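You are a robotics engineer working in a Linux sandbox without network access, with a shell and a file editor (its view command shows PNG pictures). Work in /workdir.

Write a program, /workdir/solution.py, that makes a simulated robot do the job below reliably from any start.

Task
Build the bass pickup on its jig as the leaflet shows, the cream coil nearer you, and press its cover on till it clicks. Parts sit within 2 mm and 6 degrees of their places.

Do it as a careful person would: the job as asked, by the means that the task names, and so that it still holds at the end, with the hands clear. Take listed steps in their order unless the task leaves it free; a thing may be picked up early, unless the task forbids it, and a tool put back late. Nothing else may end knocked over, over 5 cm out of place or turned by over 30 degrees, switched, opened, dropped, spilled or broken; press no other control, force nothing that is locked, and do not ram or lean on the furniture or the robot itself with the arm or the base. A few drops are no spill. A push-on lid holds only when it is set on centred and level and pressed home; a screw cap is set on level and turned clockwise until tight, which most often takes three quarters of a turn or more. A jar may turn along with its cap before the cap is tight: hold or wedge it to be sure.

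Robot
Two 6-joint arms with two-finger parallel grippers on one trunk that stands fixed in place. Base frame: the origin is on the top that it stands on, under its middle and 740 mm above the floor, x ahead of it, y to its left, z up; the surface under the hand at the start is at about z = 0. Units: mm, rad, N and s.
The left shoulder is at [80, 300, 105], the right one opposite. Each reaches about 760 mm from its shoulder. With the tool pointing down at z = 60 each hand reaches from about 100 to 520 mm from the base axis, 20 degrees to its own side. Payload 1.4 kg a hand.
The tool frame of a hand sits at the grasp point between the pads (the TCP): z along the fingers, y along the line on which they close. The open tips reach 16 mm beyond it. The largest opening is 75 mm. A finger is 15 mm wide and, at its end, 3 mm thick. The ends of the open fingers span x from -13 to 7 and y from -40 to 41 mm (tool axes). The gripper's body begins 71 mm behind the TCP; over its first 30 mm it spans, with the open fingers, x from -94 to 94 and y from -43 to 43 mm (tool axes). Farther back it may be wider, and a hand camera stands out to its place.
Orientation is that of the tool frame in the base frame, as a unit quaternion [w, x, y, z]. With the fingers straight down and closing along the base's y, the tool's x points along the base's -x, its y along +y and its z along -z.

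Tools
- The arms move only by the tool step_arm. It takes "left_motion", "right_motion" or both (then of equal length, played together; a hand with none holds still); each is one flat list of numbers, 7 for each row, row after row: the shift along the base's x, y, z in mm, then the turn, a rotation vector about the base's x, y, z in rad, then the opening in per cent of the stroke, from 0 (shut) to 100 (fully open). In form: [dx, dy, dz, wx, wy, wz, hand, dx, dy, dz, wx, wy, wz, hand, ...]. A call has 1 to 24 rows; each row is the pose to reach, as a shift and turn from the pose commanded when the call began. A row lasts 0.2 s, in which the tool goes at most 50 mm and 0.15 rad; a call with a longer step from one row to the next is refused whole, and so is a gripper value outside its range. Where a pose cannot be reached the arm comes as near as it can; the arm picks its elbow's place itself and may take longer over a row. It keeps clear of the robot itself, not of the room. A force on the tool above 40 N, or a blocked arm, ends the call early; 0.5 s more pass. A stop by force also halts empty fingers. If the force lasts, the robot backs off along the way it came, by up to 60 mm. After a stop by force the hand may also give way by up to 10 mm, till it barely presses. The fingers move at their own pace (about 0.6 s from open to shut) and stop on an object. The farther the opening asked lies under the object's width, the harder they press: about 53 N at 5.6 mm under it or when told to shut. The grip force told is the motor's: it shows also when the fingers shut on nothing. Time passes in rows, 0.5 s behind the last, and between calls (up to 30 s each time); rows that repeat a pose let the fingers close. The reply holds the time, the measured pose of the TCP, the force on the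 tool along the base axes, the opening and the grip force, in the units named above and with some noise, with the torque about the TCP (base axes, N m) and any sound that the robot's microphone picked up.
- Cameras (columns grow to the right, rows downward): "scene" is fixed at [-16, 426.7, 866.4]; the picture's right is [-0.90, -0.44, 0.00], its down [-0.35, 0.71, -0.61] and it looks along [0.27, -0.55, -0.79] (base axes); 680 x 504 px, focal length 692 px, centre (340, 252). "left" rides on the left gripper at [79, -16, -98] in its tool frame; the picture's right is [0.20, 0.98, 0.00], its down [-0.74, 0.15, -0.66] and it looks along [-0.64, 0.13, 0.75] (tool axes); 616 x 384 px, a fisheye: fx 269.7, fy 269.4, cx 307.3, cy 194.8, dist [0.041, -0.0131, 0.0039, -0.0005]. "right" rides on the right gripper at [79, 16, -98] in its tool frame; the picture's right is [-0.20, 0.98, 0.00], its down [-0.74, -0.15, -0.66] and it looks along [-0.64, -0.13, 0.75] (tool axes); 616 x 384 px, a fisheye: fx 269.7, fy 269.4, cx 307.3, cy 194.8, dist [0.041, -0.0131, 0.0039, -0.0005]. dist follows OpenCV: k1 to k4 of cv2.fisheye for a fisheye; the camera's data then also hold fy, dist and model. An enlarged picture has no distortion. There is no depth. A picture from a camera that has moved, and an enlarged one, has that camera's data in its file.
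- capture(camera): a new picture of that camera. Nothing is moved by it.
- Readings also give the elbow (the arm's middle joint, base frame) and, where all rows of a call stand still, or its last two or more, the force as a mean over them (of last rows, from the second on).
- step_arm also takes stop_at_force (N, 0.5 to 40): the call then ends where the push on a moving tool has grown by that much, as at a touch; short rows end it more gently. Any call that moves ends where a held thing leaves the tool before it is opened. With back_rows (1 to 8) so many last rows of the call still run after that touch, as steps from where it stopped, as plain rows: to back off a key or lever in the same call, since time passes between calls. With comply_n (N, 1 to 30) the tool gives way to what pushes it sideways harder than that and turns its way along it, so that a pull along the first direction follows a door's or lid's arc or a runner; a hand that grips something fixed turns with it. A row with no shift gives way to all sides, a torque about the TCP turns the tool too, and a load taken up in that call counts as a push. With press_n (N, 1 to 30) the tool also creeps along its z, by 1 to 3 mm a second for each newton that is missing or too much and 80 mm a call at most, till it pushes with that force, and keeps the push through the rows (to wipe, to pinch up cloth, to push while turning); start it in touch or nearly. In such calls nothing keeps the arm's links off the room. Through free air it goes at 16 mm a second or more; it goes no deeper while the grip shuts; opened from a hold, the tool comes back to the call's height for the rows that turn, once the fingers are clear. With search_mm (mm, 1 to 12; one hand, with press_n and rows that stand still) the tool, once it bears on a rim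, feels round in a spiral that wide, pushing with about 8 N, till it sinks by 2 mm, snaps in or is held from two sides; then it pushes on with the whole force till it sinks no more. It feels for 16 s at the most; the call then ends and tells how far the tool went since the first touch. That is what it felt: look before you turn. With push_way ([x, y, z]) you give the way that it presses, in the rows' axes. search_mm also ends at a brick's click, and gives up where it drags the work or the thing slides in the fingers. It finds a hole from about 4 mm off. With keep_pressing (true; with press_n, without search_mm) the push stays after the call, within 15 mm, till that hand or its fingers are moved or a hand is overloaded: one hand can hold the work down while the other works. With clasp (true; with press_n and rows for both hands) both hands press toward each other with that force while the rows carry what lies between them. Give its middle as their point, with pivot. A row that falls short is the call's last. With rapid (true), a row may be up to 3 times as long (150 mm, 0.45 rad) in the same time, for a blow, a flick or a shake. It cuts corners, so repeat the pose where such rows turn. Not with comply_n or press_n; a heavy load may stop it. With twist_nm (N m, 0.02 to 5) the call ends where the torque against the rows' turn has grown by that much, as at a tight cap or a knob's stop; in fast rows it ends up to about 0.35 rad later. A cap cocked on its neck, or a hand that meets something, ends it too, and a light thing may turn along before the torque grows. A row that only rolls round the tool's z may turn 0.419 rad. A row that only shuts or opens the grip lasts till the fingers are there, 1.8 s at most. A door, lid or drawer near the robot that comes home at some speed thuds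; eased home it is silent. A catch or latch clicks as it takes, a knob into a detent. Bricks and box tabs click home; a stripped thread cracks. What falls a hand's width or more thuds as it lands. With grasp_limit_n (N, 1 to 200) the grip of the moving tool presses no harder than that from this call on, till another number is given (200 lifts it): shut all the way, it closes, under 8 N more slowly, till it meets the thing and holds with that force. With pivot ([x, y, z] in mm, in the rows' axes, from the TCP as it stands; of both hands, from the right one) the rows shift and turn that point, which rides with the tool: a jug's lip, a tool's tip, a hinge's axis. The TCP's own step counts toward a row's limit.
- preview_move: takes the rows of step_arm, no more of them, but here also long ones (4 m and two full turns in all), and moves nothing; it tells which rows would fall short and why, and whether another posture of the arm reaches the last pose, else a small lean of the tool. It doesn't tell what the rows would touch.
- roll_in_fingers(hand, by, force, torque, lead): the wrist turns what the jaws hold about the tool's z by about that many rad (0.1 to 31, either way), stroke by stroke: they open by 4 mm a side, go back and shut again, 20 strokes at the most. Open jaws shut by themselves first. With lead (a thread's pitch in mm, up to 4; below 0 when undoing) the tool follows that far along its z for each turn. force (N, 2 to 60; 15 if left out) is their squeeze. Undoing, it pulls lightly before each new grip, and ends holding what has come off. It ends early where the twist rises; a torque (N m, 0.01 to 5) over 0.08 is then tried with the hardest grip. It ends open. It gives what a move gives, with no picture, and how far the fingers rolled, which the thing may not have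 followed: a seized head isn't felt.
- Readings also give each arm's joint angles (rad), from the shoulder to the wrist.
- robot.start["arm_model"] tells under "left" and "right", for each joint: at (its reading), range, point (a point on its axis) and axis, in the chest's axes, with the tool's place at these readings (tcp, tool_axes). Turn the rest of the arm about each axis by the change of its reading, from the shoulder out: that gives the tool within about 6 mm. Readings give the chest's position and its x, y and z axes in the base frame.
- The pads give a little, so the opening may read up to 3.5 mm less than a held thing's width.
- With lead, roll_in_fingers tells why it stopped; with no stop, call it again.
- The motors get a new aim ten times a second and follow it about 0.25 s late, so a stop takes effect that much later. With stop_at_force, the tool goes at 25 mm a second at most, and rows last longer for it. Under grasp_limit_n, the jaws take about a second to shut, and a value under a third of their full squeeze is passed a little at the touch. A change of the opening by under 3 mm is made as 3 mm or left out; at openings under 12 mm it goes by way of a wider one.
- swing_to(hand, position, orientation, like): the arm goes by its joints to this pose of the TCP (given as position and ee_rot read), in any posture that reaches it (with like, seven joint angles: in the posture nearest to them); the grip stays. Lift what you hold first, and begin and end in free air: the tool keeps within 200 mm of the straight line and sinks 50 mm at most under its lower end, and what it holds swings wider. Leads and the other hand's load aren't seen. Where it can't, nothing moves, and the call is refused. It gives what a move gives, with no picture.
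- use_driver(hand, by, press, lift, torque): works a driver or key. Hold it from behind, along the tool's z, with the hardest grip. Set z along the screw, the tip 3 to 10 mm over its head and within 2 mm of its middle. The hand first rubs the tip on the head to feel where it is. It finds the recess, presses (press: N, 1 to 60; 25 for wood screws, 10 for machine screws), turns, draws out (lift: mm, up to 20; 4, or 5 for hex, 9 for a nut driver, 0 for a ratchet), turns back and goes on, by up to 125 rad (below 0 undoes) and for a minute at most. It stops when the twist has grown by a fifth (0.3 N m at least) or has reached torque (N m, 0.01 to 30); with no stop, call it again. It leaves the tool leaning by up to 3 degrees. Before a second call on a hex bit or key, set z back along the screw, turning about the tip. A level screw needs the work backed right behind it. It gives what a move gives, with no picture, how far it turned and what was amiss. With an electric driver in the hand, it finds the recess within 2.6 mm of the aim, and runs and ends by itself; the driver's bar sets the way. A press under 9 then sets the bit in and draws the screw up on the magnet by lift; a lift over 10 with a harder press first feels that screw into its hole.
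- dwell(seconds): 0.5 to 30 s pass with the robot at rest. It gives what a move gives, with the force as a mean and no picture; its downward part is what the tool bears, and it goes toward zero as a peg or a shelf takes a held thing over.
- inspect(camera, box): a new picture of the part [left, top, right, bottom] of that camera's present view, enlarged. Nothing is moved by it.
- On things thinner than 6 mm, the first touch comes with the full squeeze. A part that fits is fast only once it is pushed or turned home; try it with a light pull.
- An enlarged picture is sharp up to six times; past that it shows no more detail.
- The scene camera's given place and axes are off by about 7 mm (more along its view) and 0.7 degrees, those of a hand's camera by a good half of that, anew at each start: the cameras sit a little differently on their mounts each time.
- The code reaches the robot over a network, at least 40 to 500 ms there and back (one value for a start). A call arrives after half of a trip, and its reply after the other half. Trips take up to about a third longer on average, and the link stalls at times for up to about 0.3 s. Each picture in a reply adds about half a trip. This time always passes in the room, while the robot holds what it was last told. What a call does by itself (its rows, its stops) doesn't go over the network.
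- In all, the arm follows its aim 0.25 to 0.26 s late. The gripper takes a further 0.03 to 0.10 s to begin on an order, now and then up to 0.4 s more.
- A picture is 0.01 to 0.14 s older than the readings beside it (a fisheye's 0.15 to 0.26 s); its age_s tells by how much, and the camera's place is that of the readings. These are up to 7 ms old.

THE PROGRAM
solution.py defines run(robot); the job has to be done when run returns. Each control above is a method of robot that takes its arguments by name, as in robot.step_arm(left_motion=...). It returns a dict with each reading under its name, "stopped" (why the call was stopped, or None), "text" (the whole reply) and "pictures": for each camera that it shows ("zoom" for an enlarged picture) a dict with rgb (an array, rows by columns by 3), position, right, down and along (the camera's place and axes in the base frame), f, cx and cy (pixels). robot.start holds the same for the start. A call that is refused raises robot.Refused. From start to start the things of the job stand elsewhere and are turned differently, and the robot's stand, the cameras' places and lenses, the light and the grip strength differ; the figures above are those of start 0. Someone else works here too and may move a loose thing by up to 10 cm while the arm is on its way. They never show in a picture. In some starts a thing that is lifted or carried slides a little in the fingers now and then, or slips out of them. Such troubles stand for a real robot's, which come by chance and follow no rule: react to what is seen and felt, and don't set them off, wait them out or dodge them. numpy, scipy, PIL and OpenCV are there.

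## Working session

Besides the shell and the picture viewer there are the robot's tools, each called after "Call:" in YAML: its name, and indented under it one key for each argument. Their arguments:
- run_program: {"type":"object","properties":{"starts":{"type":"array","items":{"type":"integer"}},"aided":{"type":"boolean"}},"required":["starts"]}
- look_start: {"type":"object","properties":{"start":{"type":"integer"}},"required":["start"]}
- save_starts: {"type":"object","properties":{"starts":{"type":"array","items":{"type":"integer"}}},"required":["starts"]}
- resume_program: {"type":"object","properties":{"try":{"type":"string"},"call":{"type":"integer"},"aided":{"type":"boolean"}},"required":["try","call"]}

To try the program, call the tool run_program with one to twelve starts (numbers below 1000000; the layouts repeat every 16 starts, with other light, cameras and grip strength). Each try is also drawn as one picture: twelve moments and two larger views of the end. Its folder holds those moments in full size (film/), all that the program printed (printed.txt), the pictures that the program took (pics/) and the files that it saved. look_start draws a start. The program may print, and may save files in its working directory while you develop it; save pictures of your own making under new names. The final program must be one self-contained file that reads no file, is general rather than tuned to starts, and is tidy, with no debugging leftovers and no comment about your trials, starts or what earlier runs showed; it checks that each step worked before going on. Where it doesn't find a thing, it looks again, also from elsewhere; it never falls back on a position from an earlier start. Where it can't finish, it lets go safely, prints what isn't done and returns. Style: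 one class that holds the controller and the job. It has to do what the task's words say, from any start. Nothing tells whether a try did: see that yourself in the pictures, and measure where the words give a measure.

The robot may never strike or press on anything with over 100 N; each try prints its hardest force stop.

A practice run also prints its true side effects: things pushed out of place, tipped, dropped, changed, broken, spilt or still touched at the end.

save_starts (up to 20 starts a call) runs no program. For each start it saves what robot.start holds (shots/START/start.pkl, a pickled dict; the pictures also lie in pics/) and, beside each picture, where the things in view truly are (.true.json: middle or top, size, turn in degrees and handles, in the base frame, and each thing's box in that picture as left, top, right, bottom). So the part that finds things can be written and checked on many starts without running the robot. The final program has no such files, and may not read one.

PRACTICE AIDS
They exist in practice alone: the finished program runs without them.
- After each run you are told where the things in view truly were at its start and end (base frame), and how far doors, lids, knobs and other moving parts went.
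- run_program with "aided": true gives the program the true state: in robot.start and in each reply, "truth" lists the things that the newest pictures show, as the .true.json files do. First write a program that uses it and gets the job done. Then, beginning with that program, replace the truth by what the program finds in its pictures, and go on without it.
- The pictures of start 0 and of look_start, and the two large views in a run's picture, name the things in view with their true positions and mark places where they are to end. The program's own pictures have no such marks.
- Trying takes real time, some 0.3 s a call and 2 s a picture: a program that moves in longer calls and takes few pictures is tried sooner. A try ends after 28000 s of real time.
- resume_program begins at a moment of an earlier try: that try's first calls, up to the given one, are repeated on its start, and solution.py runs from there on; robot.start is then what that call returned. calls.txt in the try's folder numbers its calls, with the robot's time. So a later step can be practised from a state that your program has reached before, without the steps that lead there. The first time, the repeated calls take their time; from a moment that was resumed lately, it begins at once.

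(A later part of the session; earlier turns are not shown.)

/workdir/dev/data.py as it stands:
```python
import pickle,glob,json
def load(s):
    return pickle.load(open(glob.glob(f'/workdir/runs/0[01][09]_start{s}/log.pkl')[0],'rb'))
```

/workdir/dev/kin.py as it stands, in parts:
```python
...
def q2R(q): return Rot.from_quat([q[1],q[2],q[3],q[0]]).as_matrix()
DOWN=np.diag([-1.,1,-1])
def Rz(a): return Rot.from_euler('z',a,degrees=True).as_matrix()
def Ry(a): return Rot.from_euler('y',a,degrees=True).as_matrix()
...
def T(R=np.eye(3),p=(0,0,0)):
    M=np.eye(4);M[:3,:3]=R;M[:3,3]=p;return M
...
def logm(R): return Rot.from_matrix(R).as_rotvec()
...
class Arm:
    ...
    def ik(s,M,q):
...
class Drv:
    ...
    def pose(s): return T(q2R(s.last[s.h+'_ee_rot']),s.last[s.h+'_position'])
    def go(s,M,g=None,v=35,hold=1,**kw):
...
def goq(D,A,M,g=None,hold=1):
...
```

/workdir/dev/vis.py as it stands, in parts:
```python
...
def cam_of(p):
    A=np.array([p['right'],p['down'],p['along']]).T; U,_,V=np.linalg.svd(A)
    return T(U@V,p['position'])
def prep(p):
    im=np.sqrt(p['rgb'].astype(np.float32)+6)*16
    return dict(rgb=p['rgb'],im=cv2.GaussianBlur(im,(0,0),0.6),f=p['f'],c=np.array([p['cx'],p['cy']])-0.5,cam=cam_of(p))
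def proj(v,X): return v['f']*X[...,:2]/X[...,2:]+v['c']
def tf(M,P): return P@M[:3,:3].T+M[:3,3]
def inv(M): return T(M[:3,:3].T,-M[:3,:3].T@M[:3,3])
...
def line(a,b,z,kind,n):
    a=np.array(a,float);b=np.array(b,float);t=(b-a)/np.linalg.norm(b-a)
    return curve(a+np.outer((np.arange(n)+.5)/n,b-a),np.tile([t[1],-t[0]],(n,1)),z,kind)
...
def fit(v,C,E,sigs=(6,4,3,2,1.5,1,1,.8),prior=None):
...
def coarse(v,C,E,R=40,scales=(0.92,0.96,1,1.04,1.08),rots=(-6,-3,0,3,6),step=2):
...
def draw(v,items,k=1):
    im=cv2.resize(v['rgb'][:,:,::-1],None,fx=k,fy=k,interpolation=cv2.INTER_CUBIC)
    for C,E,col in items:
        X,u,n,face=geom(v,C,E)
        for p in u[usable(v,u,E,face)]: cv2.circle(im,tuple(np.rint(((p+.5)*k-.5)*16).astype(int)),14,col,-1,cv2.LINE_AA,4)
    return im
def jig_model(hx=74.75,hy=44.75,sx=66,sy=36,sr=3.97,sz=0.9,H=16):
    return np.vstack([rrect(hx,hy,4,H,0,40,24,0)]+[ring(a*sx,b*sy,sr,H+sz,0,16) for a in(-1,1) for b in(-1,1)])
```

Call:
run_program:
  starts: [33,40,46]
  aided: true

```text
start 33: the program ran to its end; ended at 145 s after 147 calls; force stops 0; side effects: none; picture: runs/011_start33/film.png
truly, at the start (base frame, mm): base plate middle [165.0, -193.0, 7.0], turned 61.0 degrees; bar magnet middle [374.0, -14.0, 18.0], turned -90.0 degrees; maple spacer middle [463.0, -132.0, 18.0], turned -90.0 degrees; maple spacer middle [429.0, -132.0, 18.0], turned -90.0 degrees; cream coil middle [294.0, -21.0, 7.0], turned -15.0 degrees; black coil middle [135.0, -39.0, 7.0], turned 60.0 degrees; pole piece middle [498.0, -358.0, 12.0], turned -159.0 degrees; pole piece middle [394.0, 81.0, 12.0], turned -177.0 degrees; pole piece middle [508.0, -114.0, 12.0], turned 28.0 degrees; pole piece middle [501.0, -215.0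, 12.0], turned 53.0 degrees; pole piece middle [503.0, -183.0, 12.0], turned 107.0 degrees; pole piece middle [377.0, -354.0, 12.0], turned 8.0 degrees; pole piece middle [189.0, -58.0, 12.0], turned 77.0 degrees; pole piece middle [319.0, -273.0, 12.0], turned 10.0 degrees; pickup cover middle [190.0, -335.0, 11.0], turned -44.0 degrees; guitar polish bottle middle [399.0, -468.0, 45.0], turned -90.0 degrees
truly, at the end (base frame, mm): base plate middle [165.0, -193.0, 7.0], turned 61.0 degrees; bar magnet middle [374.0, -14.0, 18.0], turned -90.0 degrees; maple spacer middle [463.0, -132.0, 18.0], turned -90.0 degrees; maple spacer middle [429.0, -132.0, 18.0], turned -90.0 degrees; cream coil middle [294.0, -21.0, 7.0], turned -15.0 degrees; black coil middle [135.0, -39.0, 7.0], turned 60.0 degrees; pole piece middle [394.0, 81.0, 12.0], turned -177.0 degrees; pole piece middle [508.0, -114.0, 12.0], turned 28.0 degrees; pole piece middle [501.0, -215.0, 12.0], turned 53.0 degrees; pole piece middle [503.0, -183.0, 12.0], turned 107.0 degrees; pole piece middle [189.0, -58.0, 12.0], turned 77.0 degrees; pole piece middle [319.0, -273.0, 12.0], turned 10.0 degrees; pickup cover middle [190.0, -335.0, 11.0], turned -44.0 degrees; pickup parts board middle [417.0, -132.0, 8.0], turned -90.0 degrees; leaflet middle [641.0, 423.0, 133.0], turned -90.0 degrees; long tone bar middle [451.0, 555.0, 7.0], turned 0.0 degrees
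!! stopped in row 5 (right hand): the force on the tool changed by as much as was asked; the commanded pose now lies on the row's line, as far along as the tool got ["stopped in row 5 (right hand): the force on the tool changed by as much as was asked; the commanded pose now lies on the row's line, as far along as the tool got"]
t: 140.8
left_position: [400.0, 297.0, 109.9]
left_ee_rot: [0.004, -0.002, 1.0, -0.002]
left_wrist_force: [0.0, -0.3, -0.5]
left_torque: [-0.03, -0.04, -0.02]
left_opening: 74.9
left_grip_force: 0.0
left_joint angles: [0.005, 0.429, 0.0, 1.361, 1.344, 1.566, 0.009]
left_elbow: [190.0, 299.2, 344.8]
right_position: [263.0, -108.9, 34.7]
right_ee_rot: [-0.001, 0.708, -0.706, 0.001]
right_wrist_force: [-0.6, -0.8, -0.1]
right_torque: [0.02, -0.01, 0.03]
right_opening: 0.0
right_grip_force: 46.6
right_joint angles: [0.859, 0.206, 0.0, 1.963, 0.97, 1.571, -0.714]
right_elbow: [108.0, -243.9, 362.9]
right joints allow a turn about the tool's z of: [2.967, -1.222]
chest position: [0.1, -0.1, 105.1]
chest axes: [[1.0, 0.0, 0.0], [0.0, 1.0, 0.0], [0.0, 0.0, 1.0]]
stopped in row 5 (right hand): the force on the tool changed by as much as was asked; the commanded pose now lies on the row's line, as far along as the tool got
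t: 142.7
left_position: [400.0, 297.0, 109.9]
left_ee_rot: [0.004, -0.002, 1.0, -0.002]
left_wrist_force: [0.0, -1.1, 0.1]
left_mean force: [0.19, -0.12, 0.07]
left_torque: [0.04, 0.0, -0.02]
left_opening: 74.9
left_grip_force: 0.1
left_joint angles: [0.005, 0.429, 0.0, 1.361, 1.344, 1.566, 0.009]
left_elbow: [190.0, 299.2, 344.8]
right_position: [263.2, -109.1, 34.3]
right_ee_rot: [-0.001, 0.708, -0.706, 0.001]
right_wrist_force: [0.9, 1.8, 6.8]
right_mean force: [0.49, 1.3, 7.16]
right_torque: [0.04, 0.02, -0.01]
right_opening: 0.0
right_grip_force: 45.5
right_joint angles: [0.857, 0.206, 0.0, 1.965, 0.97, 1.571, -0.714]
right_elbow: [108.0, -243.9, 362.9]
right joints allow a turn about the tool's z of: [2.967, -1.222]
chest position: [0.1, -0.1, 105.1]
chest axes: [[1.0, 0.0, 0.0001], [0.0, 1.0, 0.0], [-0.0001, 0.0, 1.0]]
[263.2, -109.1, 34.3] [0.8, 1.2, 6.6]
[263.4, -109.1, 51.9] [-0.2, 0.0, -1.2]

start 40: the program ran to its end; ended at 143 s after 147 calls; force stops 0; side effects: none; picture: runs/011_start40/film.png
truly, at the start (base frame, mm): base plate middle [150.0, 15.0, 7.0], turned -56.0 degrees; bar magnet middle [374.0, -14.0, 18.0], turned -90.0 degrees; maple spacer middle [463.0, -132.0, 18.0], turned -90.0 degrees; maple spacer middle [429.0, -132.0, 18.0], turned -90.0 degrees; cream coil middle [241.0, 28.0, 7.0], turned -33.0 degrees; black coil middle [175.0, -79.0, 7.0], turned 29.0 degrees; pole piece middle [175.0, -140.0, 12.0], turned -127.0 degrees; pole piece middle [502.0, -302.0, 12.0], turned 126.0 degrees; pole piece middle [246.0, -267.0, 12.0], turned -49.0 degrees; pole piece middle [495.0, -80.0, 12.0], turned 32.0 degrees; pole piece middle [325.0, -245.0, 12.0], turned 10.0 degrees; pole piece middle [482.0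, 73.0, 12.0], turned 46.0 degrees; pole piece middle [489.0, -21.0, 12.0], turned 100.0 degrees; pole piece middle [134.0, -207.0, 12.0], turned 131.0 degrees; pickup cover middle [187.0, -340.0, 11.0], turned 174.0 degrees; guitar polish bottle middle [399.0, -468.0, 45.0], turned -90.0 degrees
truly, at the end (base frame, mm): base plate middle [150.0, 15.0, 7.0], turned -56.0 degrees; bar magnet middle [374.0, -14.0, 18.0], turned -90.0 degrees; maple spacer middle [463.0, -132.0, 18.0], turned -90.0 degrees; maple spacer middle [429.0, -132.0, 18.0], turned -90.0 degrees; cream coil middle [241.0, 28.0, 7.0], turned -33.0 degrees; black coil middle [175.0, -79.0, 7.0], turned 29.0 degrees; pole piece middle [175.0, -140.0, 12.0], turned -127.0 degrees; pole piece middle [246.0, -267.0, 12.0], turned -49.0 degrees; pole piece middle [495.0, -80.0, 12.0], turned 32.0 degrees; pole piece middle [325.0, -245.0, 12.0], turned 10.0 degrees; pole piece middle [482.0, 73.0, 12.0], turned 46.0 degrees; pole piece middle [489.0, -21.0, 12.0], turned 100.0 degrees; pole piece middle [134.0, -207.0, 12.0], turned 131.0 degrees; pickup cover middle [187.0, -340.0, 11.0], turned 174.0 degrees; pickup parts board middle [417.0, -132.0, 8.0], turned -90.0 degrees; leaflet middle [641.0, 423.0, 133.0], turned -90.0 degrees
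!! stopped in row 6 (right hand): the force on the tool changed by as much as was asked; the commanded pose now lies on the row's line, as far along as the tool got ["stopped in row 6 (right hand): the force on the tool changed by as much as was asked; the commanded pose now lies on the row's line, as far along as the tool got"]
t: 138.3
left_position: [397.9, 297.7, 134.8]
left_ee_rot: [0.001, -0.003, 1.0, -0.003]
left_wrist_force: [0.3, 0.2, 0.8]
left_torque: [0.02, 0.03, 0.0]
left_opening: 75.0
left_grip_force: 0.1
left_joint angles: [0.003, 0.435, 0.0, 1.253, 1.45, 1.566, 0.009]
left_elbow: [191.1, 300.0, 344.0]
right_position: [263.4, -109.8, 31.7]
right_ee_rot: [-0.001, 0.708, -0.707, 0.002]
right_wrist_force: [0.5, -0.1, 2.0]
right_torque: [0.04, 0.0, 0.02]
right_opening: 0.0
right_grip_force: 46.3
right_joint angles: [0.859, 0.208, 0.0, 1.974, 0.958, 1.576, -0.714]
right_elbow: [109.0, -243.9, 363.1]
right joints allow a turn about the tool's z of: [2.967, -1.222]
chest position: [0.0, 0.0, 104.9]
chest axes: [[1.0, 0.0, 0.0], [0.0, 1.0, 0.0], [0.0, 0.0, 1.0]]
stopped in row 6 (right hand): the force on the tool changed by as much as was asked; the commanded pose now lies on the row's line, as far along as the tool got
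t: 140.2
left_position: [397.9, 297.7, 134.8]
left_ee_rot: [0.001, -0.003, 1.0, -0.003]
left_wrist_force: [0.0, -0.2, -0.1]
left_mean force: [0.05, -0.01, 0.03]
left_torque: [0.02, -0.05, 0.0]
left_opening: 75.0
left_grip_force: 0.0
left_joint angles: [0.003, 0.435, 0.0, 1.253, 1.45, 1.566, 0.009]
left_elbow: [191.1, 300.0, 344.0]
right_position: [263.0, -109.6, 31.3]
right_ee_rot: [0.0, 0.708, -0.707, 0.003]
right_wrist_force: [-0.9, -0.1, 5.4]
right_mean force: [-0.26, 0.41, 6.29]
right_torque: [0.02, -0.04, 0.04]
right_opening: 0.0
right_grip_force: 46.5
right_joint angles: [0.86, 0.209, 0.0, 1.974, 0.958, 1.576, -0.712]
right_elbow: [109.0, -243.1, 363.0]
right joints allow a turn about the tool's z of: [2.967, -1.222]
chest position: [0.0, 0.0, 104.9]
chest axes: [[1.0, 0.0, 0.0], [0.0, 1.0, 0.0], [0.0, 0.0, 1.0]]
[263.0, -109.6, 31.3] [-0.1, -0.8, 6.1]
[262.6, -109.2, 49.5] [-0.1, 0.0, -1.6]

start 46: the program ran to its end; ended at 123 s after 147 calls; force stops 0; side effects: none; picture: runs/011_start46/film.png
truly, at the start (base frame, mm): base plate middle [180.0, 73.0, 14.0], turned 179.0 degrees; bar magnet middle [297.0, 18.0, 18.0], turned -90.0 degrees; maple spacer middle [387.0, -100.0, 18.0], turned -90.0 degrees; maple spacer middle [353.0, -100.0, 18.0], turned -90.0 degrees; cream coil middle [239.0, 21.0, 7.0], turned -87.0 degrees; black coil middle [86.0, -60.0, 7.0], turned -170.0 degrees; pole piece middle [161.0, -11.0, 12.0], turned 26.0 degrees; pole piece middle [226.0, -244.0, 12.0], turned -139.0 degrees; pole piece middle [301.0, -103.0, 20.0], turned 98.0 degrees; pole piece middle [127.0, -113.0, 12.0], turned 118.0 degrees; pole piece middle [402.0, -278.0, 20.0], turned -32.0 degrees; pole piece middle [157.0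, -269.0, 12.0], turned -34.0 degrees; pole piece middle [376.0, 25.0, 20.0], turned 112.0 degrees; pole piece middle [467.0, -139.0, 12.0], turned 53.0 degrees; pickup cover middle [223.0, -325.0, 11.0], turned -99.0 degrees; soundhole humidifier middle [408.0, -468.0, 37.0], turned -90.0 degrees
truly, at the end (base frame, mm): base plate middle [180.0, 73.0, 14.0], turned 179.0 degrees; bar magnet middle [297.0, 18.0, 18.0], turned -90.0 degrees; maple spacer middle [387.0, -100.0, 18.0], turned -90.0 degrees; maple spacer middle [353.0, -100.0, 18.0], turned -90.0 degrees; cream coil middle [239.0, 21.0, 7.0], turned -87.0 degrees; black coil middle [86.0, -60.0, 7.0], turned -170.0 degrees; pole piece middle [161.0, -11.0, 12.0], turned 26.0 degrees; pole piece middle [226.0, -244.0, 12.0], turned -139.0 degrees; pole piece middle [301.0, -103.0, 20.0], turned 98.0 degrees; pole piece middle [127.0, -113.0, 12.0], turned 118.0 degrees; pole piece middle [402.0, -278.0, 20.0], turned -32.0 degrees; pole piece middle [157.0, -269.0, 12.0], turned -34.0 degrees; pole piece middle [376.0, 25.0, 20.0], turned 112.0 degrees; pole piece middle [467.0, -139.0, 12.0], turned 53.0 degrees; pickup cover middle [223.0, -325.0, 11.0], turned -99.0 degrees; pickup parts board middle [341.0, -100.0, 8.0], turned -90.0 degrees
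!! stopped in row 5 (right hand): the force on the tool changed by as much as was asked; the commanded pose now lies on the row's line, as far along as the tool got ["stopped in row 5 (right hand): the force on the tool changed by as much as was asked; the commanded pose now lies on the row's line, as far along as the tool got"]
t: 119.4
left_position: [399.0, 298.0, 128.9]
left_ee_rot: [0.003, -0.004, 1.0, -0.002]
left_wrist_force: [0.4, -0.5, -0.9]
left_torque: [-0.02, -0.02, -0.01]
left_opening: 75.0
left_grip_force: 0.1
left_joint angles: [0.003, 0.433, 0.0, 1.281, 1.422, 1.567, 0.01]
left_elbow: [191.1, 300.0, 345.2]
right_position: [185.9, -77.2, 36.1]
right_ee_rot: [-0.001, -0.707, 0.707, 0.001]
right_wrist_force: [0.3, -0.8, 0.9]
right_torque: [0.03, -0.01, 0.0]
right_opening: 0.0
right_grip_force: 32.6
right_joint angles: [1.129, 0.15, 0.0, 2.025, 0.969, 1.569, -0.443]
right_elbow: [85.0, -246.1, 365.9]
right joints allow a turn about the tool's z of: [2.618, -1.571]
chest position: [0.0, -0.1, 105.1]
chest axes: [[1.0, 0.0, 0.0], [0.0, 1.0, 0.0], [0.0, 0.0, 1.0]]
stopped in row 5 (right hand): the force on the tool changed by as much as was asked; the commanded pose now lies on the row's line, as far along as the tool got
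t: 121.0
left_position: [399.0, 298.0, 128.8]
left_ee_rot: [0.003, -0.004, 1.0, -0.002]
left_wrist_force: [-0.5, 0.2, -0.2]
left_mean force: [-0.1, 0.13, 0.25]
left_torque: [0.0, -0.02, 0.01]
left_opening: 75.0
left_grip_force: 0.1
left_joint angles: [0.003, 0.433, 0.0, 1.281, 1.422, 1.567, 0.01]
left_elbow: [191.1, 300.0, 345.2]
right_position: [185.8, -77.1, 35.7]
right_ee_rot: [0.001, 0.708, -0.707, -0.001]
right_wrist_force: [0.4, 1.8, 7.0]
right_mean force: [0.31, 1.13, 7.01]
right_torque: [0.03, 0.01, -0.02]
right_opening: 0.0
right_grip_force: 32.4
right_joint angles: [1.129, 0.15, 0.0, 2.025, 0.967, 1.571, -0.443]
right_elbow: [85.0, -246.1, 365.9]
right joints allow a turn about the tool's z of: [2.618, -1.571]
chest position: [0.0, -0.1, 105.1]
chest axes: [[1.0, 0.0, 0.0], [0.0, 1.0, 0.0], [0.0, 0.0, 1.0]]
[185.8, -77.1, 35.7] [1.1, 1.5, 7.4]
[186.2, -77.1, 53.0] [-0.5, -0.1, -1.2]
```

```bash
cd /workdir; cat > dev/fr3.py <<'E'
import sys,pickle; sys.path.insert(0,'/workdir/dev')
from vis import *
np.set_printoptions(precision=1,suppress=True,linewidth=200)
import matplotlib
E
python3 dev/fr3.py 2>&1 | tail -1
cat > dev/plot.py <<'E'
import numpy as np, cv2
COL=[(200,0,0),(0,0,220),(0,150,0),(0,140,220),(180,0,180),(120,120,0),(0,0,0)]
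def panel(series,title='',w=480,h=260,lim=None):
    im=np.full((h,w,3),255,np.uint8);a=np.concatenate([np.asarray(s,float) for s in series]);lo,hi=lim or (np.nanmin(a),np.nanmax(a));hi+=1e-6
    Y=lambda y:int(h-15-(y-lo)/(hi-lo)*(h-35))
    st=10**np.floor(np.log10((hi-lo)/2))
    for y in np.arange(np.ceil(lo/st)*st,hi,st): cv2.line(im,(30,Y(y)),(w,Y(y)),(225,225,225));cv2.putText(im,'%g'%round(y,3),(0,Y(y)+3),0,.33,(0,0,0))
    for s,c in zip(series,COL):
        p=[(int(35+i*(w-45)/max(len(s)-1,1)),Y(y)) for i,y in enumerate(s) if np.isfinite(y)]
        cv2.polylines(im,[np.array(p)],False,c,1,cv2.LINE_AA)
        for q in p: cv2.circle(im,q,2,c,-1)
    cv2.putText(im,title,(40,12),0,.45,(0,0,0));return im
E
cat > dev/fr3.py <<'E'
import sys,pickle; sys.path.insert(0,'/workdir/dev')
from vis import *
from plot import *
np.set_printoptions(precision=1,suppress=True,linewidth=200)
rows=[]
for s in (33,40,46):
    st,log=pickle.load(open(f'runs/011_start{s}/log.pkl','rb'));A=Arm(st,'right')
    L=[l for l in log if l.get('kind','').startswith('stair')]
    P=np.array([l['right_position'] for l in L]);C=np.array([l['cmd'][:3,3] for l in L]);c0=C[-1]
    rows.append(np.hstack([panel([C[:,k]-c0[k],P[:,k]-c0[k]],'%d axis %d'%(s,k)) for k in range(3)]))
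    print(s,[np.array(l['right_position'])-c0 for l in log if l.get('kind')=='hold'])
    for k in range(3): print(' dither',k,[np.array(l['right_position'])-c0 for l in log if l.get('kind')=='dither%d'%k])
cv2.imwrite('v/a.png',np.vstack(rows))
E
python3 dev/fr3.py
```

```text
ModuleNotFoundError: No module named 'matplotlib'
33 [array([-1.5, -0.7,  1.3]), array([-1.6, -0.7,  1.2]), array([-1.6, -0.8,  1.1])]
 dither 0 [array([ 0.4,  0.2, -0.6]), array([-0.8, -0.1, -0.8]), array([ 0.3,  0.2, -0.9]), array([-0.3,  0. , -0.9])]
 dither 1 [array([-0.5,  0.5, -0.7]), array([-0.1,  0.2, -0.5]), array([-0.2,  0.8, -0.6]), array([ 0. ,  0.7, -0.2])]
 dither 2 [array([-0.8, -0.2, -0.3]), array([ 0.4,  1.3, -1.2]), array([ 0.2,  1. , -1.2]), array([-0.7, -0.7,  0.2])]
40 [array([ 0.7, -1.2,  0.2]), array([ 0.7, -1.2,  0.2]), array([ 0.7, -1.2,  0.1])]
 dither 0 [array([0.2, 0.5, 0. ]), array([-0.1, -0.2, -0.4]), array([0.4, 0.4, 0. ]), array([-0.1,  0.1,  0. ])]
 dither 1 [array([-0.4, -0.1, -0.3]), array([ 0.3, -0.5, -0.3]), array([-0.2,  0.9, -1.2]), array([-0.7, -0.4, -0.6])]
 dither 2 [array([-0.4, -0.2, -0.5]), array([ 1.8,  0.8, -0.7]), array([ 0.9, -0.1, -0.1]), array([ 0. , -0.3, -0.4])]
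46 [array([-1.6, -0.2,  1.1]), array([-1.6, -0.2,  1.1]), array([-1.6, -0.3,  1. ])]
 dither 0 [array([ 0.1, -0.6, -0.6]), array([-0.1,  0. ,  0.1]), array([-0.2,  0. , -0.2]), array([-0.2,  0.1, -0.4])]
 dither 1 [array([-0.6, -0.3, -0.4]), array([-0.2, -0.4, -0.5]), array([-0.4,  0.3,  0.3]), array([-0.4, -0.3, -0.3])]
 dither 2 [array([-0.7, -0.7, -0.4]), array([ 0.4, -0.2, -1. ]), array([-0.5,  0.3, -0.8]), array([-0.1, -1.3, -0.9])]
```

View /workdir/v/a.png

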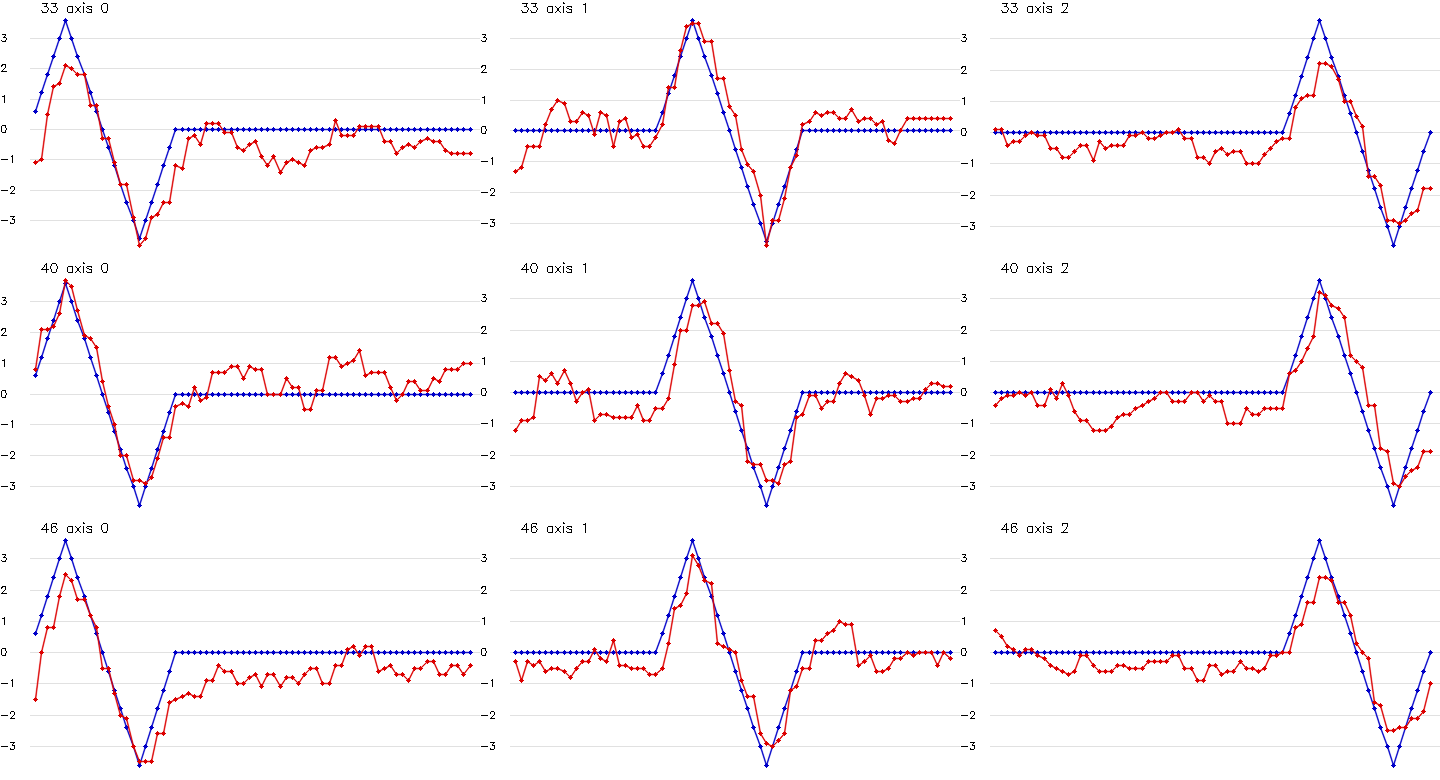

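```bash
cd /workdir; cat > dev/fr4.py <<'E'
import sys,pickle; sys.path.insert(0,'/workdir/dev')
from vis import *
from plot import *
np.set_printoptions(precision=2,suppress=True,linewidth=200)
rows=[];E=jig_model()
for s in (33,40,46):
    st,log=pickle.load(open(f'runs/011_start{s}/log.pkl','rb'));A=Arm(st,'right')
    mag=[t for t in st['truth'] if t['name']=='bar magnet'][0]
    Jg=T(Rz(mag['yaw']),np.array(mag['centre'])*[1,1,0]+Rz(mag['yaw']+90)@[-111,-105,0])
    L=[l for l in log if 'pic' in l];out=[];Jb=None
    for l in L:
        v=prep(l['pic'])
        if Jb is None: C,_=coarse(v,inv(v['cam'])@Jg,E);C,q,_=fit(v,C,E);Jb=v['cam']@C
        C,q,_=fit(v,inv(v['cam'])@Jb,E)
        # true tip position minus believed
        Mt=T(q2R(l['reading']['right_ee_rot']),l['reading']['right_position'])
        tip=tf(Mt,np.array([0,0,16.]));tr=tf(Jb@inv(C)@inv(v['cam']),tip)
        out.append(np.r_[tr-tip,q,tip,np.degrees(logm((Jb@inv(C)@inv(v['cam']))[:3,:3]))])
    o=np.array(out);o[:,4:7]-=o[:,4:7].mean(0)
    rows.append(np.hstack([panel(list(o[:,:3].T),'%d true-read xyz'%s),panel(list(o[:,4:6].T),'read xy'),panel(list(o[:,7:].T),'rot')]));print(o[:,3].min())
cv2.imwrite('v/a.png',np.vstack(rows));cv2.imwrite('v/b.png',draw(v,[(C,E,(0,255,0))]))
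E
python3 dev/fr4.py
```

```text
0.75
0.34965034965034963
0.15469613259668508
```

View /workdir/v/a.png

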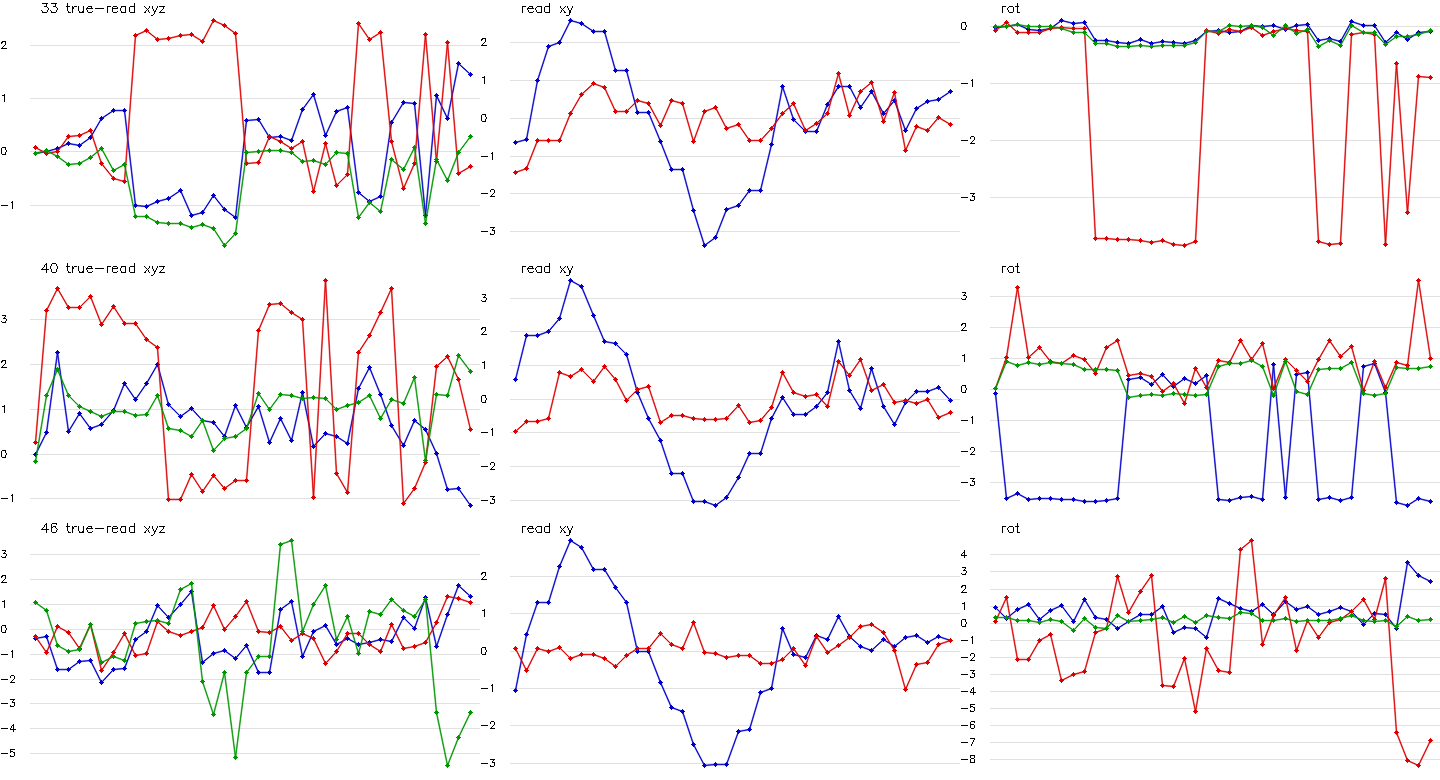

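```bash
cd /workdir; cat > dev/fr5.py <<'E'
import sys,pickle; sys.path.insert(0,'/workdir/dev')
from vis import *
E=jig_model();o=[]
for s in (33,40,46):
    st,log=pickle.load(open(f'runs/011_start{s}/log.pkl','rb'));A=Arm(st,'right')
    mag=[t for t in st['truth'] if t['name']=='bar magnet'][0]
    Jg=T(Rz(mag['yaw']),np.array(mag['centre'])*[1,1,0]+Rz(mag['yaw']+90)@[-111,-105,0])
    l=[l for l in log if 'pic' in l][0];v=prep(l['pic']);C,_=coarse(v,inv(v['cam'])@Jg,E);C,q,_=fit(v,C,E);o.append(draw(v,[(C,E,(0,255,0))]))
cv2.imwrite('v/a.png',np.hstack(o))
E
python3 dev/fr5.py
```

```text
(no output)
```

View /workdir/v/a.png

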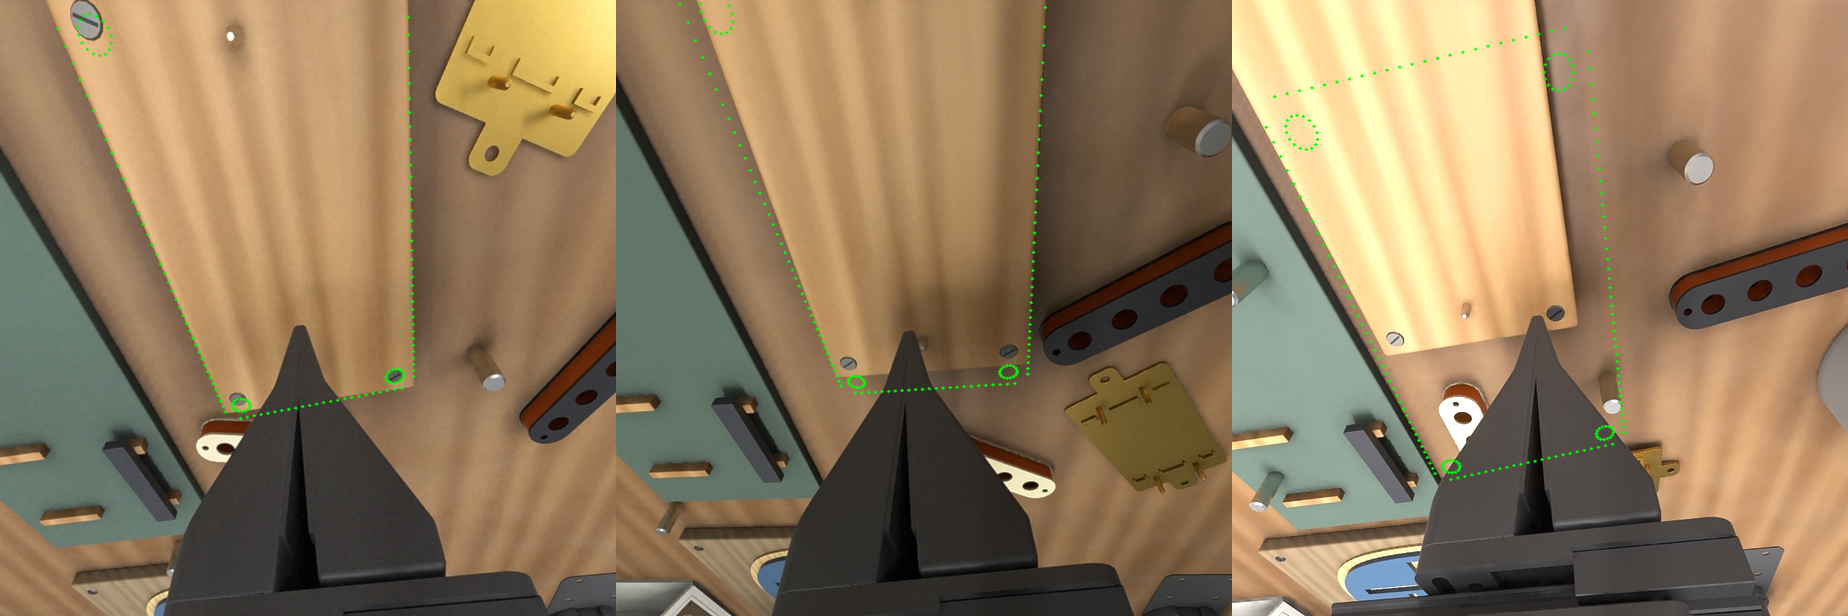

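```bash
cd /workdir; cat > dev/fr4.py <<'E'
import sys,pickle; sys.path.insert(0,'/workdir/dev')
from vis import *
from plot import *
np.set_printoptions(precision=2,suppress=True,linewidth=200)
rows=[]
for s in (33,40,46):
    st,log=pickle.load(open(f'runs/011_start{s}/log.pkl','rb'));A=Arm(st,'right')
    L=[l for l in log if 'pic' in l and l['kind'] in('spic','dpic')];out=[];ref=None
    print(L[0]['pic']['f'],L[0]['pic']['cx'],L[0]['pic']['cy'])
    for l in L:
        v=prep(l['pic']);tip=np.array(l['reading']['right_position'])
        g=cv2.cvtColor(v['rgb'],cv2.COLOR_RGB2GRAY)
        if ref is None:
            m=np.full(g.shape,255,np.uint8);cv2.fillPoly(m,[np.array([[300,290],[140,500],[140,616],[616,616],[616,540],[470,500]])],0)
            p0=cv2.goodFeaturesToTrack(g,80,.02,8,mask=m);ref=g
            ray=np.c_[(p0[:,0]-v['c'])/v['f'],np.ones(len(p0))]@v['cam'][:3,:3].T;X=v['cam'][:3,3]+ray*((14-v['cam'][2,3])/ray[:,2:])
        p1,ok,_=cv2.calcOpticalFlowPyrLK(ref,g,p0,None)
        ray=np.c_[(p1[:,0]-v['c'])/v['f'],np.ones(len(p0))]@v['cam'][:3,:3].T;Y=v['cam'][:3,3]+ray*((14-v['cam'][2,3])/ray[:,2:])
        r=(X-[60,-300,0])[:,:2];rr=np.linalg.norm(r,axis=1);t=np.c_[-r[:,1],r[:,0]]/rr[:,None];d=(X-Y)[:,:2]
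        q,_=A.ik(T(q2R(l['reading']['right_ee_rot']),tip),np.array(l['reading']['right_joint angles'])[J])
        out.append(np.r_[np.median((d*t).sum(1)/rr)*1e3,np.median((d*r).sum(1)/rr),q*1e3])
    o=np.array(out);o[:,2:]-=o[0,2:]
    rows.append(np.hstack([panel([o[:,0],o[:,2]],'%d J1 true-read (blue), read (red) mrad'%s,700),panel([o[:,1],o[:,3]*.27,o[:,5]*.2,o[:,7]*.1],'radial true-read mm, q2 q4 q6',700)]))
cv2.imwrite('v/a.png',np.vstack(rows))
E
python3 dev/fr4.py
```

```text
401.0 306.0 386.2
401.0 306.0 386.2
401.0 306.0 386.2
```

View /workdir/v/a.png

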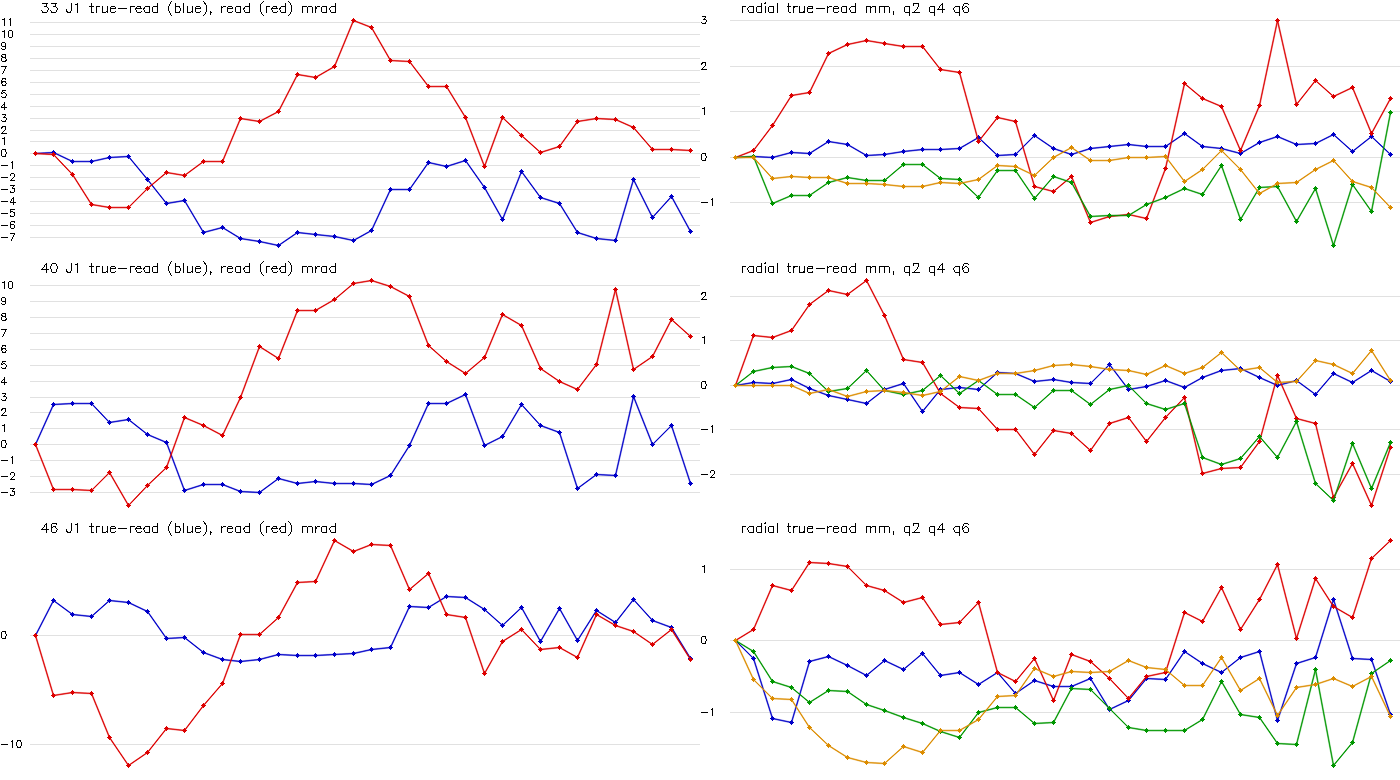

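```bash
cd /workdir
cat > dev/s2.py <<'E'
import sys; sys.path.insert(0,'/workdir/dev')
from data import *; import numpy as np, cv2
st,log=load(46)
L=[l for l in log if l.get('kind')=='finger'];print([(l['reading']['right_opening']) for l in L],[(l['pic']['f'],l['pic']['cx'],l['pic']['cy']) for l in L][0])
g=lambda a:(255*(a[:,:,::-1]/255.)**.55).astype(np.uint8)
im=np.hstack([cv2.resize(g(L[i]['pic']['rgb'])[y0:y1,x0:x1],None,fx=2,fy=2,interpolation=cv2.INTER_CUBIC) for i,y0,y1,x0,x1 in ((1,170,616,170,450),(4,170,616,40,600))])
cv2.imwrite('v/a.png',im)
print([ (l['pic']['f'],l['pic']['cx'],l['pic']['cy']) for l in log if l.get('kind')=='survey'][0])
E
python3 dev/s2.py
```

```text
[0.0, 14.9, 34.1, 52.1, 75.0] (554.9, 305.9, 279.8)
(325.7, 306.1, 399.2)
```

View /workdir/v/a.png

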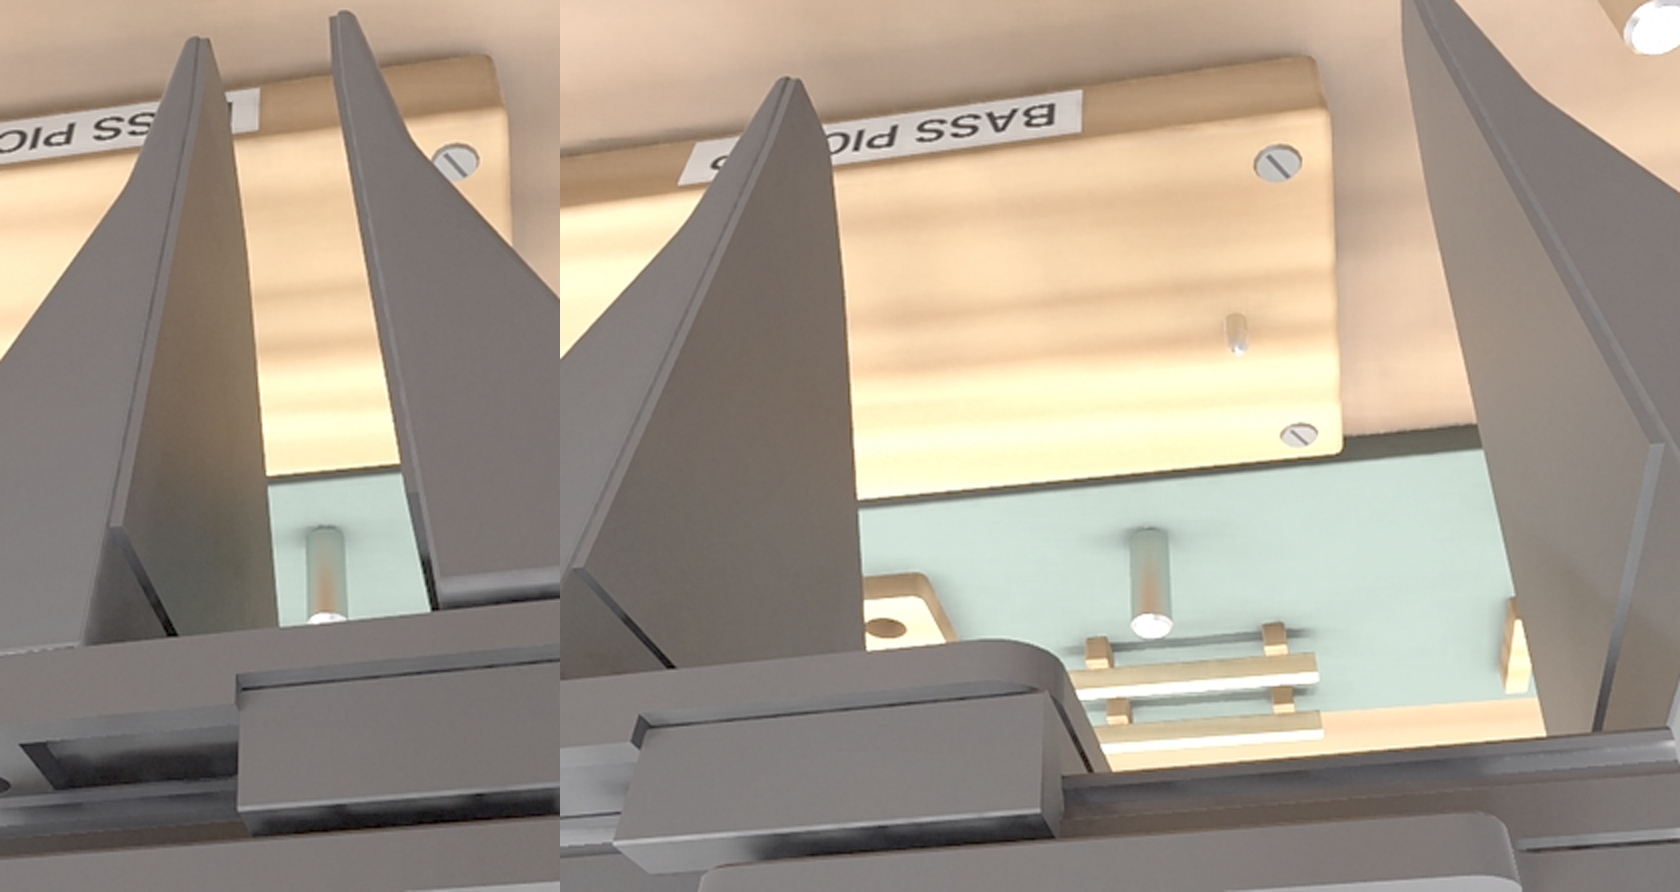

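```bash
cd /workdir; cat > solution.py <<'E'
import sys,pickle,time; sys.path.insert(0,'/workdir/dev')
from vis import *
def run(robot):
    D=Drv(robot); A=Arm(robot.start,'right')
    L=Drv(robot,'left'); L.go(T(Rz(30)@DOWN,[280,430,150]))
    sc=robot.start['pictures']['scene'];C=cam_of(sc)
    p=np.array([400.,-110,230]);out=[]
    mid=p-[50,25,0];s=mid-C[:3,3];s/=np.linalg.norm(s);z=np.cross(s,[0,0,1.]);z/=np.linalg.norm(z);z*=np.sign(z[0])
    goq(D,A,T(Rz(10)@Ry(-45)@DOWN,[380,-230,220]))
    for name,y in (('a',s),('b',-s),('c',np.cross(z,s)),('d',-np.cross(z,s))):
        R=np.array([np.cross(y,z),y,z]).T
        if not goq(D,A,T(R,p),100): continue
        X=tf(inv(C),tf(T(R,p),np.array([0,0,-70.])));u=sc['f']*X[:2]/X[2]+[sc['cx'],sc['cy']]
        for w,uu in ((125,u),):
            pic=robot.inspect(camera='scene',box=[float(v) for v in np.r_[np.maximum(uu-w,0),np.minimum(uu+w,[680,504])]])['pictures']['zoom'];out.append((pic,D.pose()))
        X=tf(inv(C),p);u=sc['f']*X[:2]/X[2]+[sc['cx'],sc['cy']]
        pic=robot.inspect(camera='scene',box=[float(v) for v in np.r_[u-50,u+50]])['pictures']['zoom'];out.append((pic,D.pose()))
    pickle.dump(out,open('log.pkl','wb'))
    print(D.last['right_position'],D.last['right_ee_rot'],out[0][0]['right'])
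E
```

```text
(no output)
```

Call:
run_program:
  starts: [0]
  aided: true

```text
start 0: the program ran to its end; ended at 10 s after 8 calls; force stops 0; side effects: none; picture: runs/012_start0/film.png
truly, at the start (base frame, mm): base plate middle [242.0, 90.0, 20.0], turned 85.0 degrees; bar magnet middle [324.0, 36.0, 18.0], turned -90.0 degrees; maple spacer middle [413.0, -82.0, 18.0], turned -90.0 degrees; maple spacer middle [379.0, -82.0, 18.0], turned -90.0 degrees; cream coil middle [252.0, 71.0, 7.0], turned -64.0 degrees; black coil middle [64.0, -106.0, 7.0], turned -37.0 degrees; pole piece middle [272.0, -239.0, 12.0], turned -26.0 degrees; pole piece middle [439.0, -23.0, 12.0], turned -8.0 degrees; pole piece middle [329.0, -58.0, 20.0], turned 172.0 degrees; pole piece middle [459.0, -191.0, 12.0], turned 145.0 degrees; pole piece middle [464.0, -294.0, 12.0], turned -3.0 degrees; pole piece middle [410.0, 130.0, 12.0], turned -104.0 degrees; pole piece middle [456.0, 28.0, 12.0], turned -163.0 degrees; pole piece middle [234.0, -188.0, 12.0], turned 55.0 degrees; pickup cover middle [203.0, -267.0, 11.0], turned 57.0 degrees; soundhole humidifier middle [408.0, -418.0, 37.0], turned -90.0 degrees
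truly, at the end (base frame, mm): base plate middle [242.0, 90.0, 20.0], turned 85.0 degrees; bar magnet middle [324.0, 36.0, 18.0], turned -90.0 degrees; maple spacer middle [413.0, -82.0, 18.0], turned -90.0 degrees; maple spacer middle [379.0, -82.0, 18.0], turned -90.0 degrees; cream coil middle [252.0, 71.0, 7.0], turned -64.0 degrees; black coil middle [64.0, -106.0, 7.0], turned -37.0 degrees; pole piece middle [272.0, -239.0, 12.0], turned -26.0 degrees; pole piece middle [439.0, -23.0, 12.0], turned -8.0 degrees; pole piece middle [329.0, -58.0, 20.0], turned 172.0 degrees; pole piece middle [459.0, -191.0, 12.0], turned 145.0 degrees; pole piece middle [464.0, -294.0, 12.0], turned -3.0 degrees; pole piece middle [410.0, 130.0, 12.0], turned -104.0 degrees; pole piece middle [456.0, 28.0, 12.0], turned -163.0 degrees; pole piece middle [234.0, -188.0, 12.0], turned 55.0 degrees; pickup cover middle [203.0, -267.0, 11.0], turned 57.0 degrees; pickup parts board middle [367.0, -82.0, 8.0], turned -90.0 degrees
skip [ 400. -110.  230.] [ 0.59 -0.25  2.76 -0.94  1.59 -2.38]
skip [ 400. -110.  230.] [ 0.32 -0.22  2.73 -0.94  1.31  2.33]
[399.9, -109.4, 230.0] [0.703, -0.452, 0.543, -0.079] [-0.8965 -0.4431  0.    ]
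```

```bash
cd /workdir; cat > dev/s3.py <<'E'
import sys,pickle; sys.path.insert(0,'/workdir/dev')
from vis import *
out=pickle.load(open('runs/012_start0/log.pkl','rb'));o=[]
for k,(pic,M) in enumerate(out):
    v=prep(pic);C=inv(v['cam'])@M;side=abs(C[2,1])>.7
    s=2.2 if k%2==0 else 5.5;n=700
    a,z=np.meshgrid((np.arange(n)-n/2)/s,(np.arange(n)-n*.88)/s)
    P=np.stack([a,0*a,z] if side else [0*a,a,z],-1)
    if side and k%2: P[...,1]=-37.5*np.sign(C[2,1])
    u=proj(v,tf(C,P)).astype(np.float32)
    im=cv2.remap((255*(pic['rgb'][:,:,::-1]/255.)**.6).astype(np.uint8),u[...,0],u[...,1],cv2.INTER_CUBIC)
    st=20 if k%2==0 else 10
    for g in range(-300,200,st):
        x=int(g*s+n/2);y=int(g*s+n*.88)
        cv2.putText(im,str(g),(x-8,n-4),0,.3,(0,0,255));cv2.putText(im,str(g),(0,y),0,.3,(0,0,255))
        for h in range(-300,200,st): cv2.circle(im,(x,int(h*s+n*.88)),1,(0,0,255),-1)
    o.append(im)
cv2.imwrite('v/a.png',np.vstack([np.hstack(o[:2]),np.hstack(o[2:4])]))
E
python3 dev/s3.py
```

```text
(no output)
```

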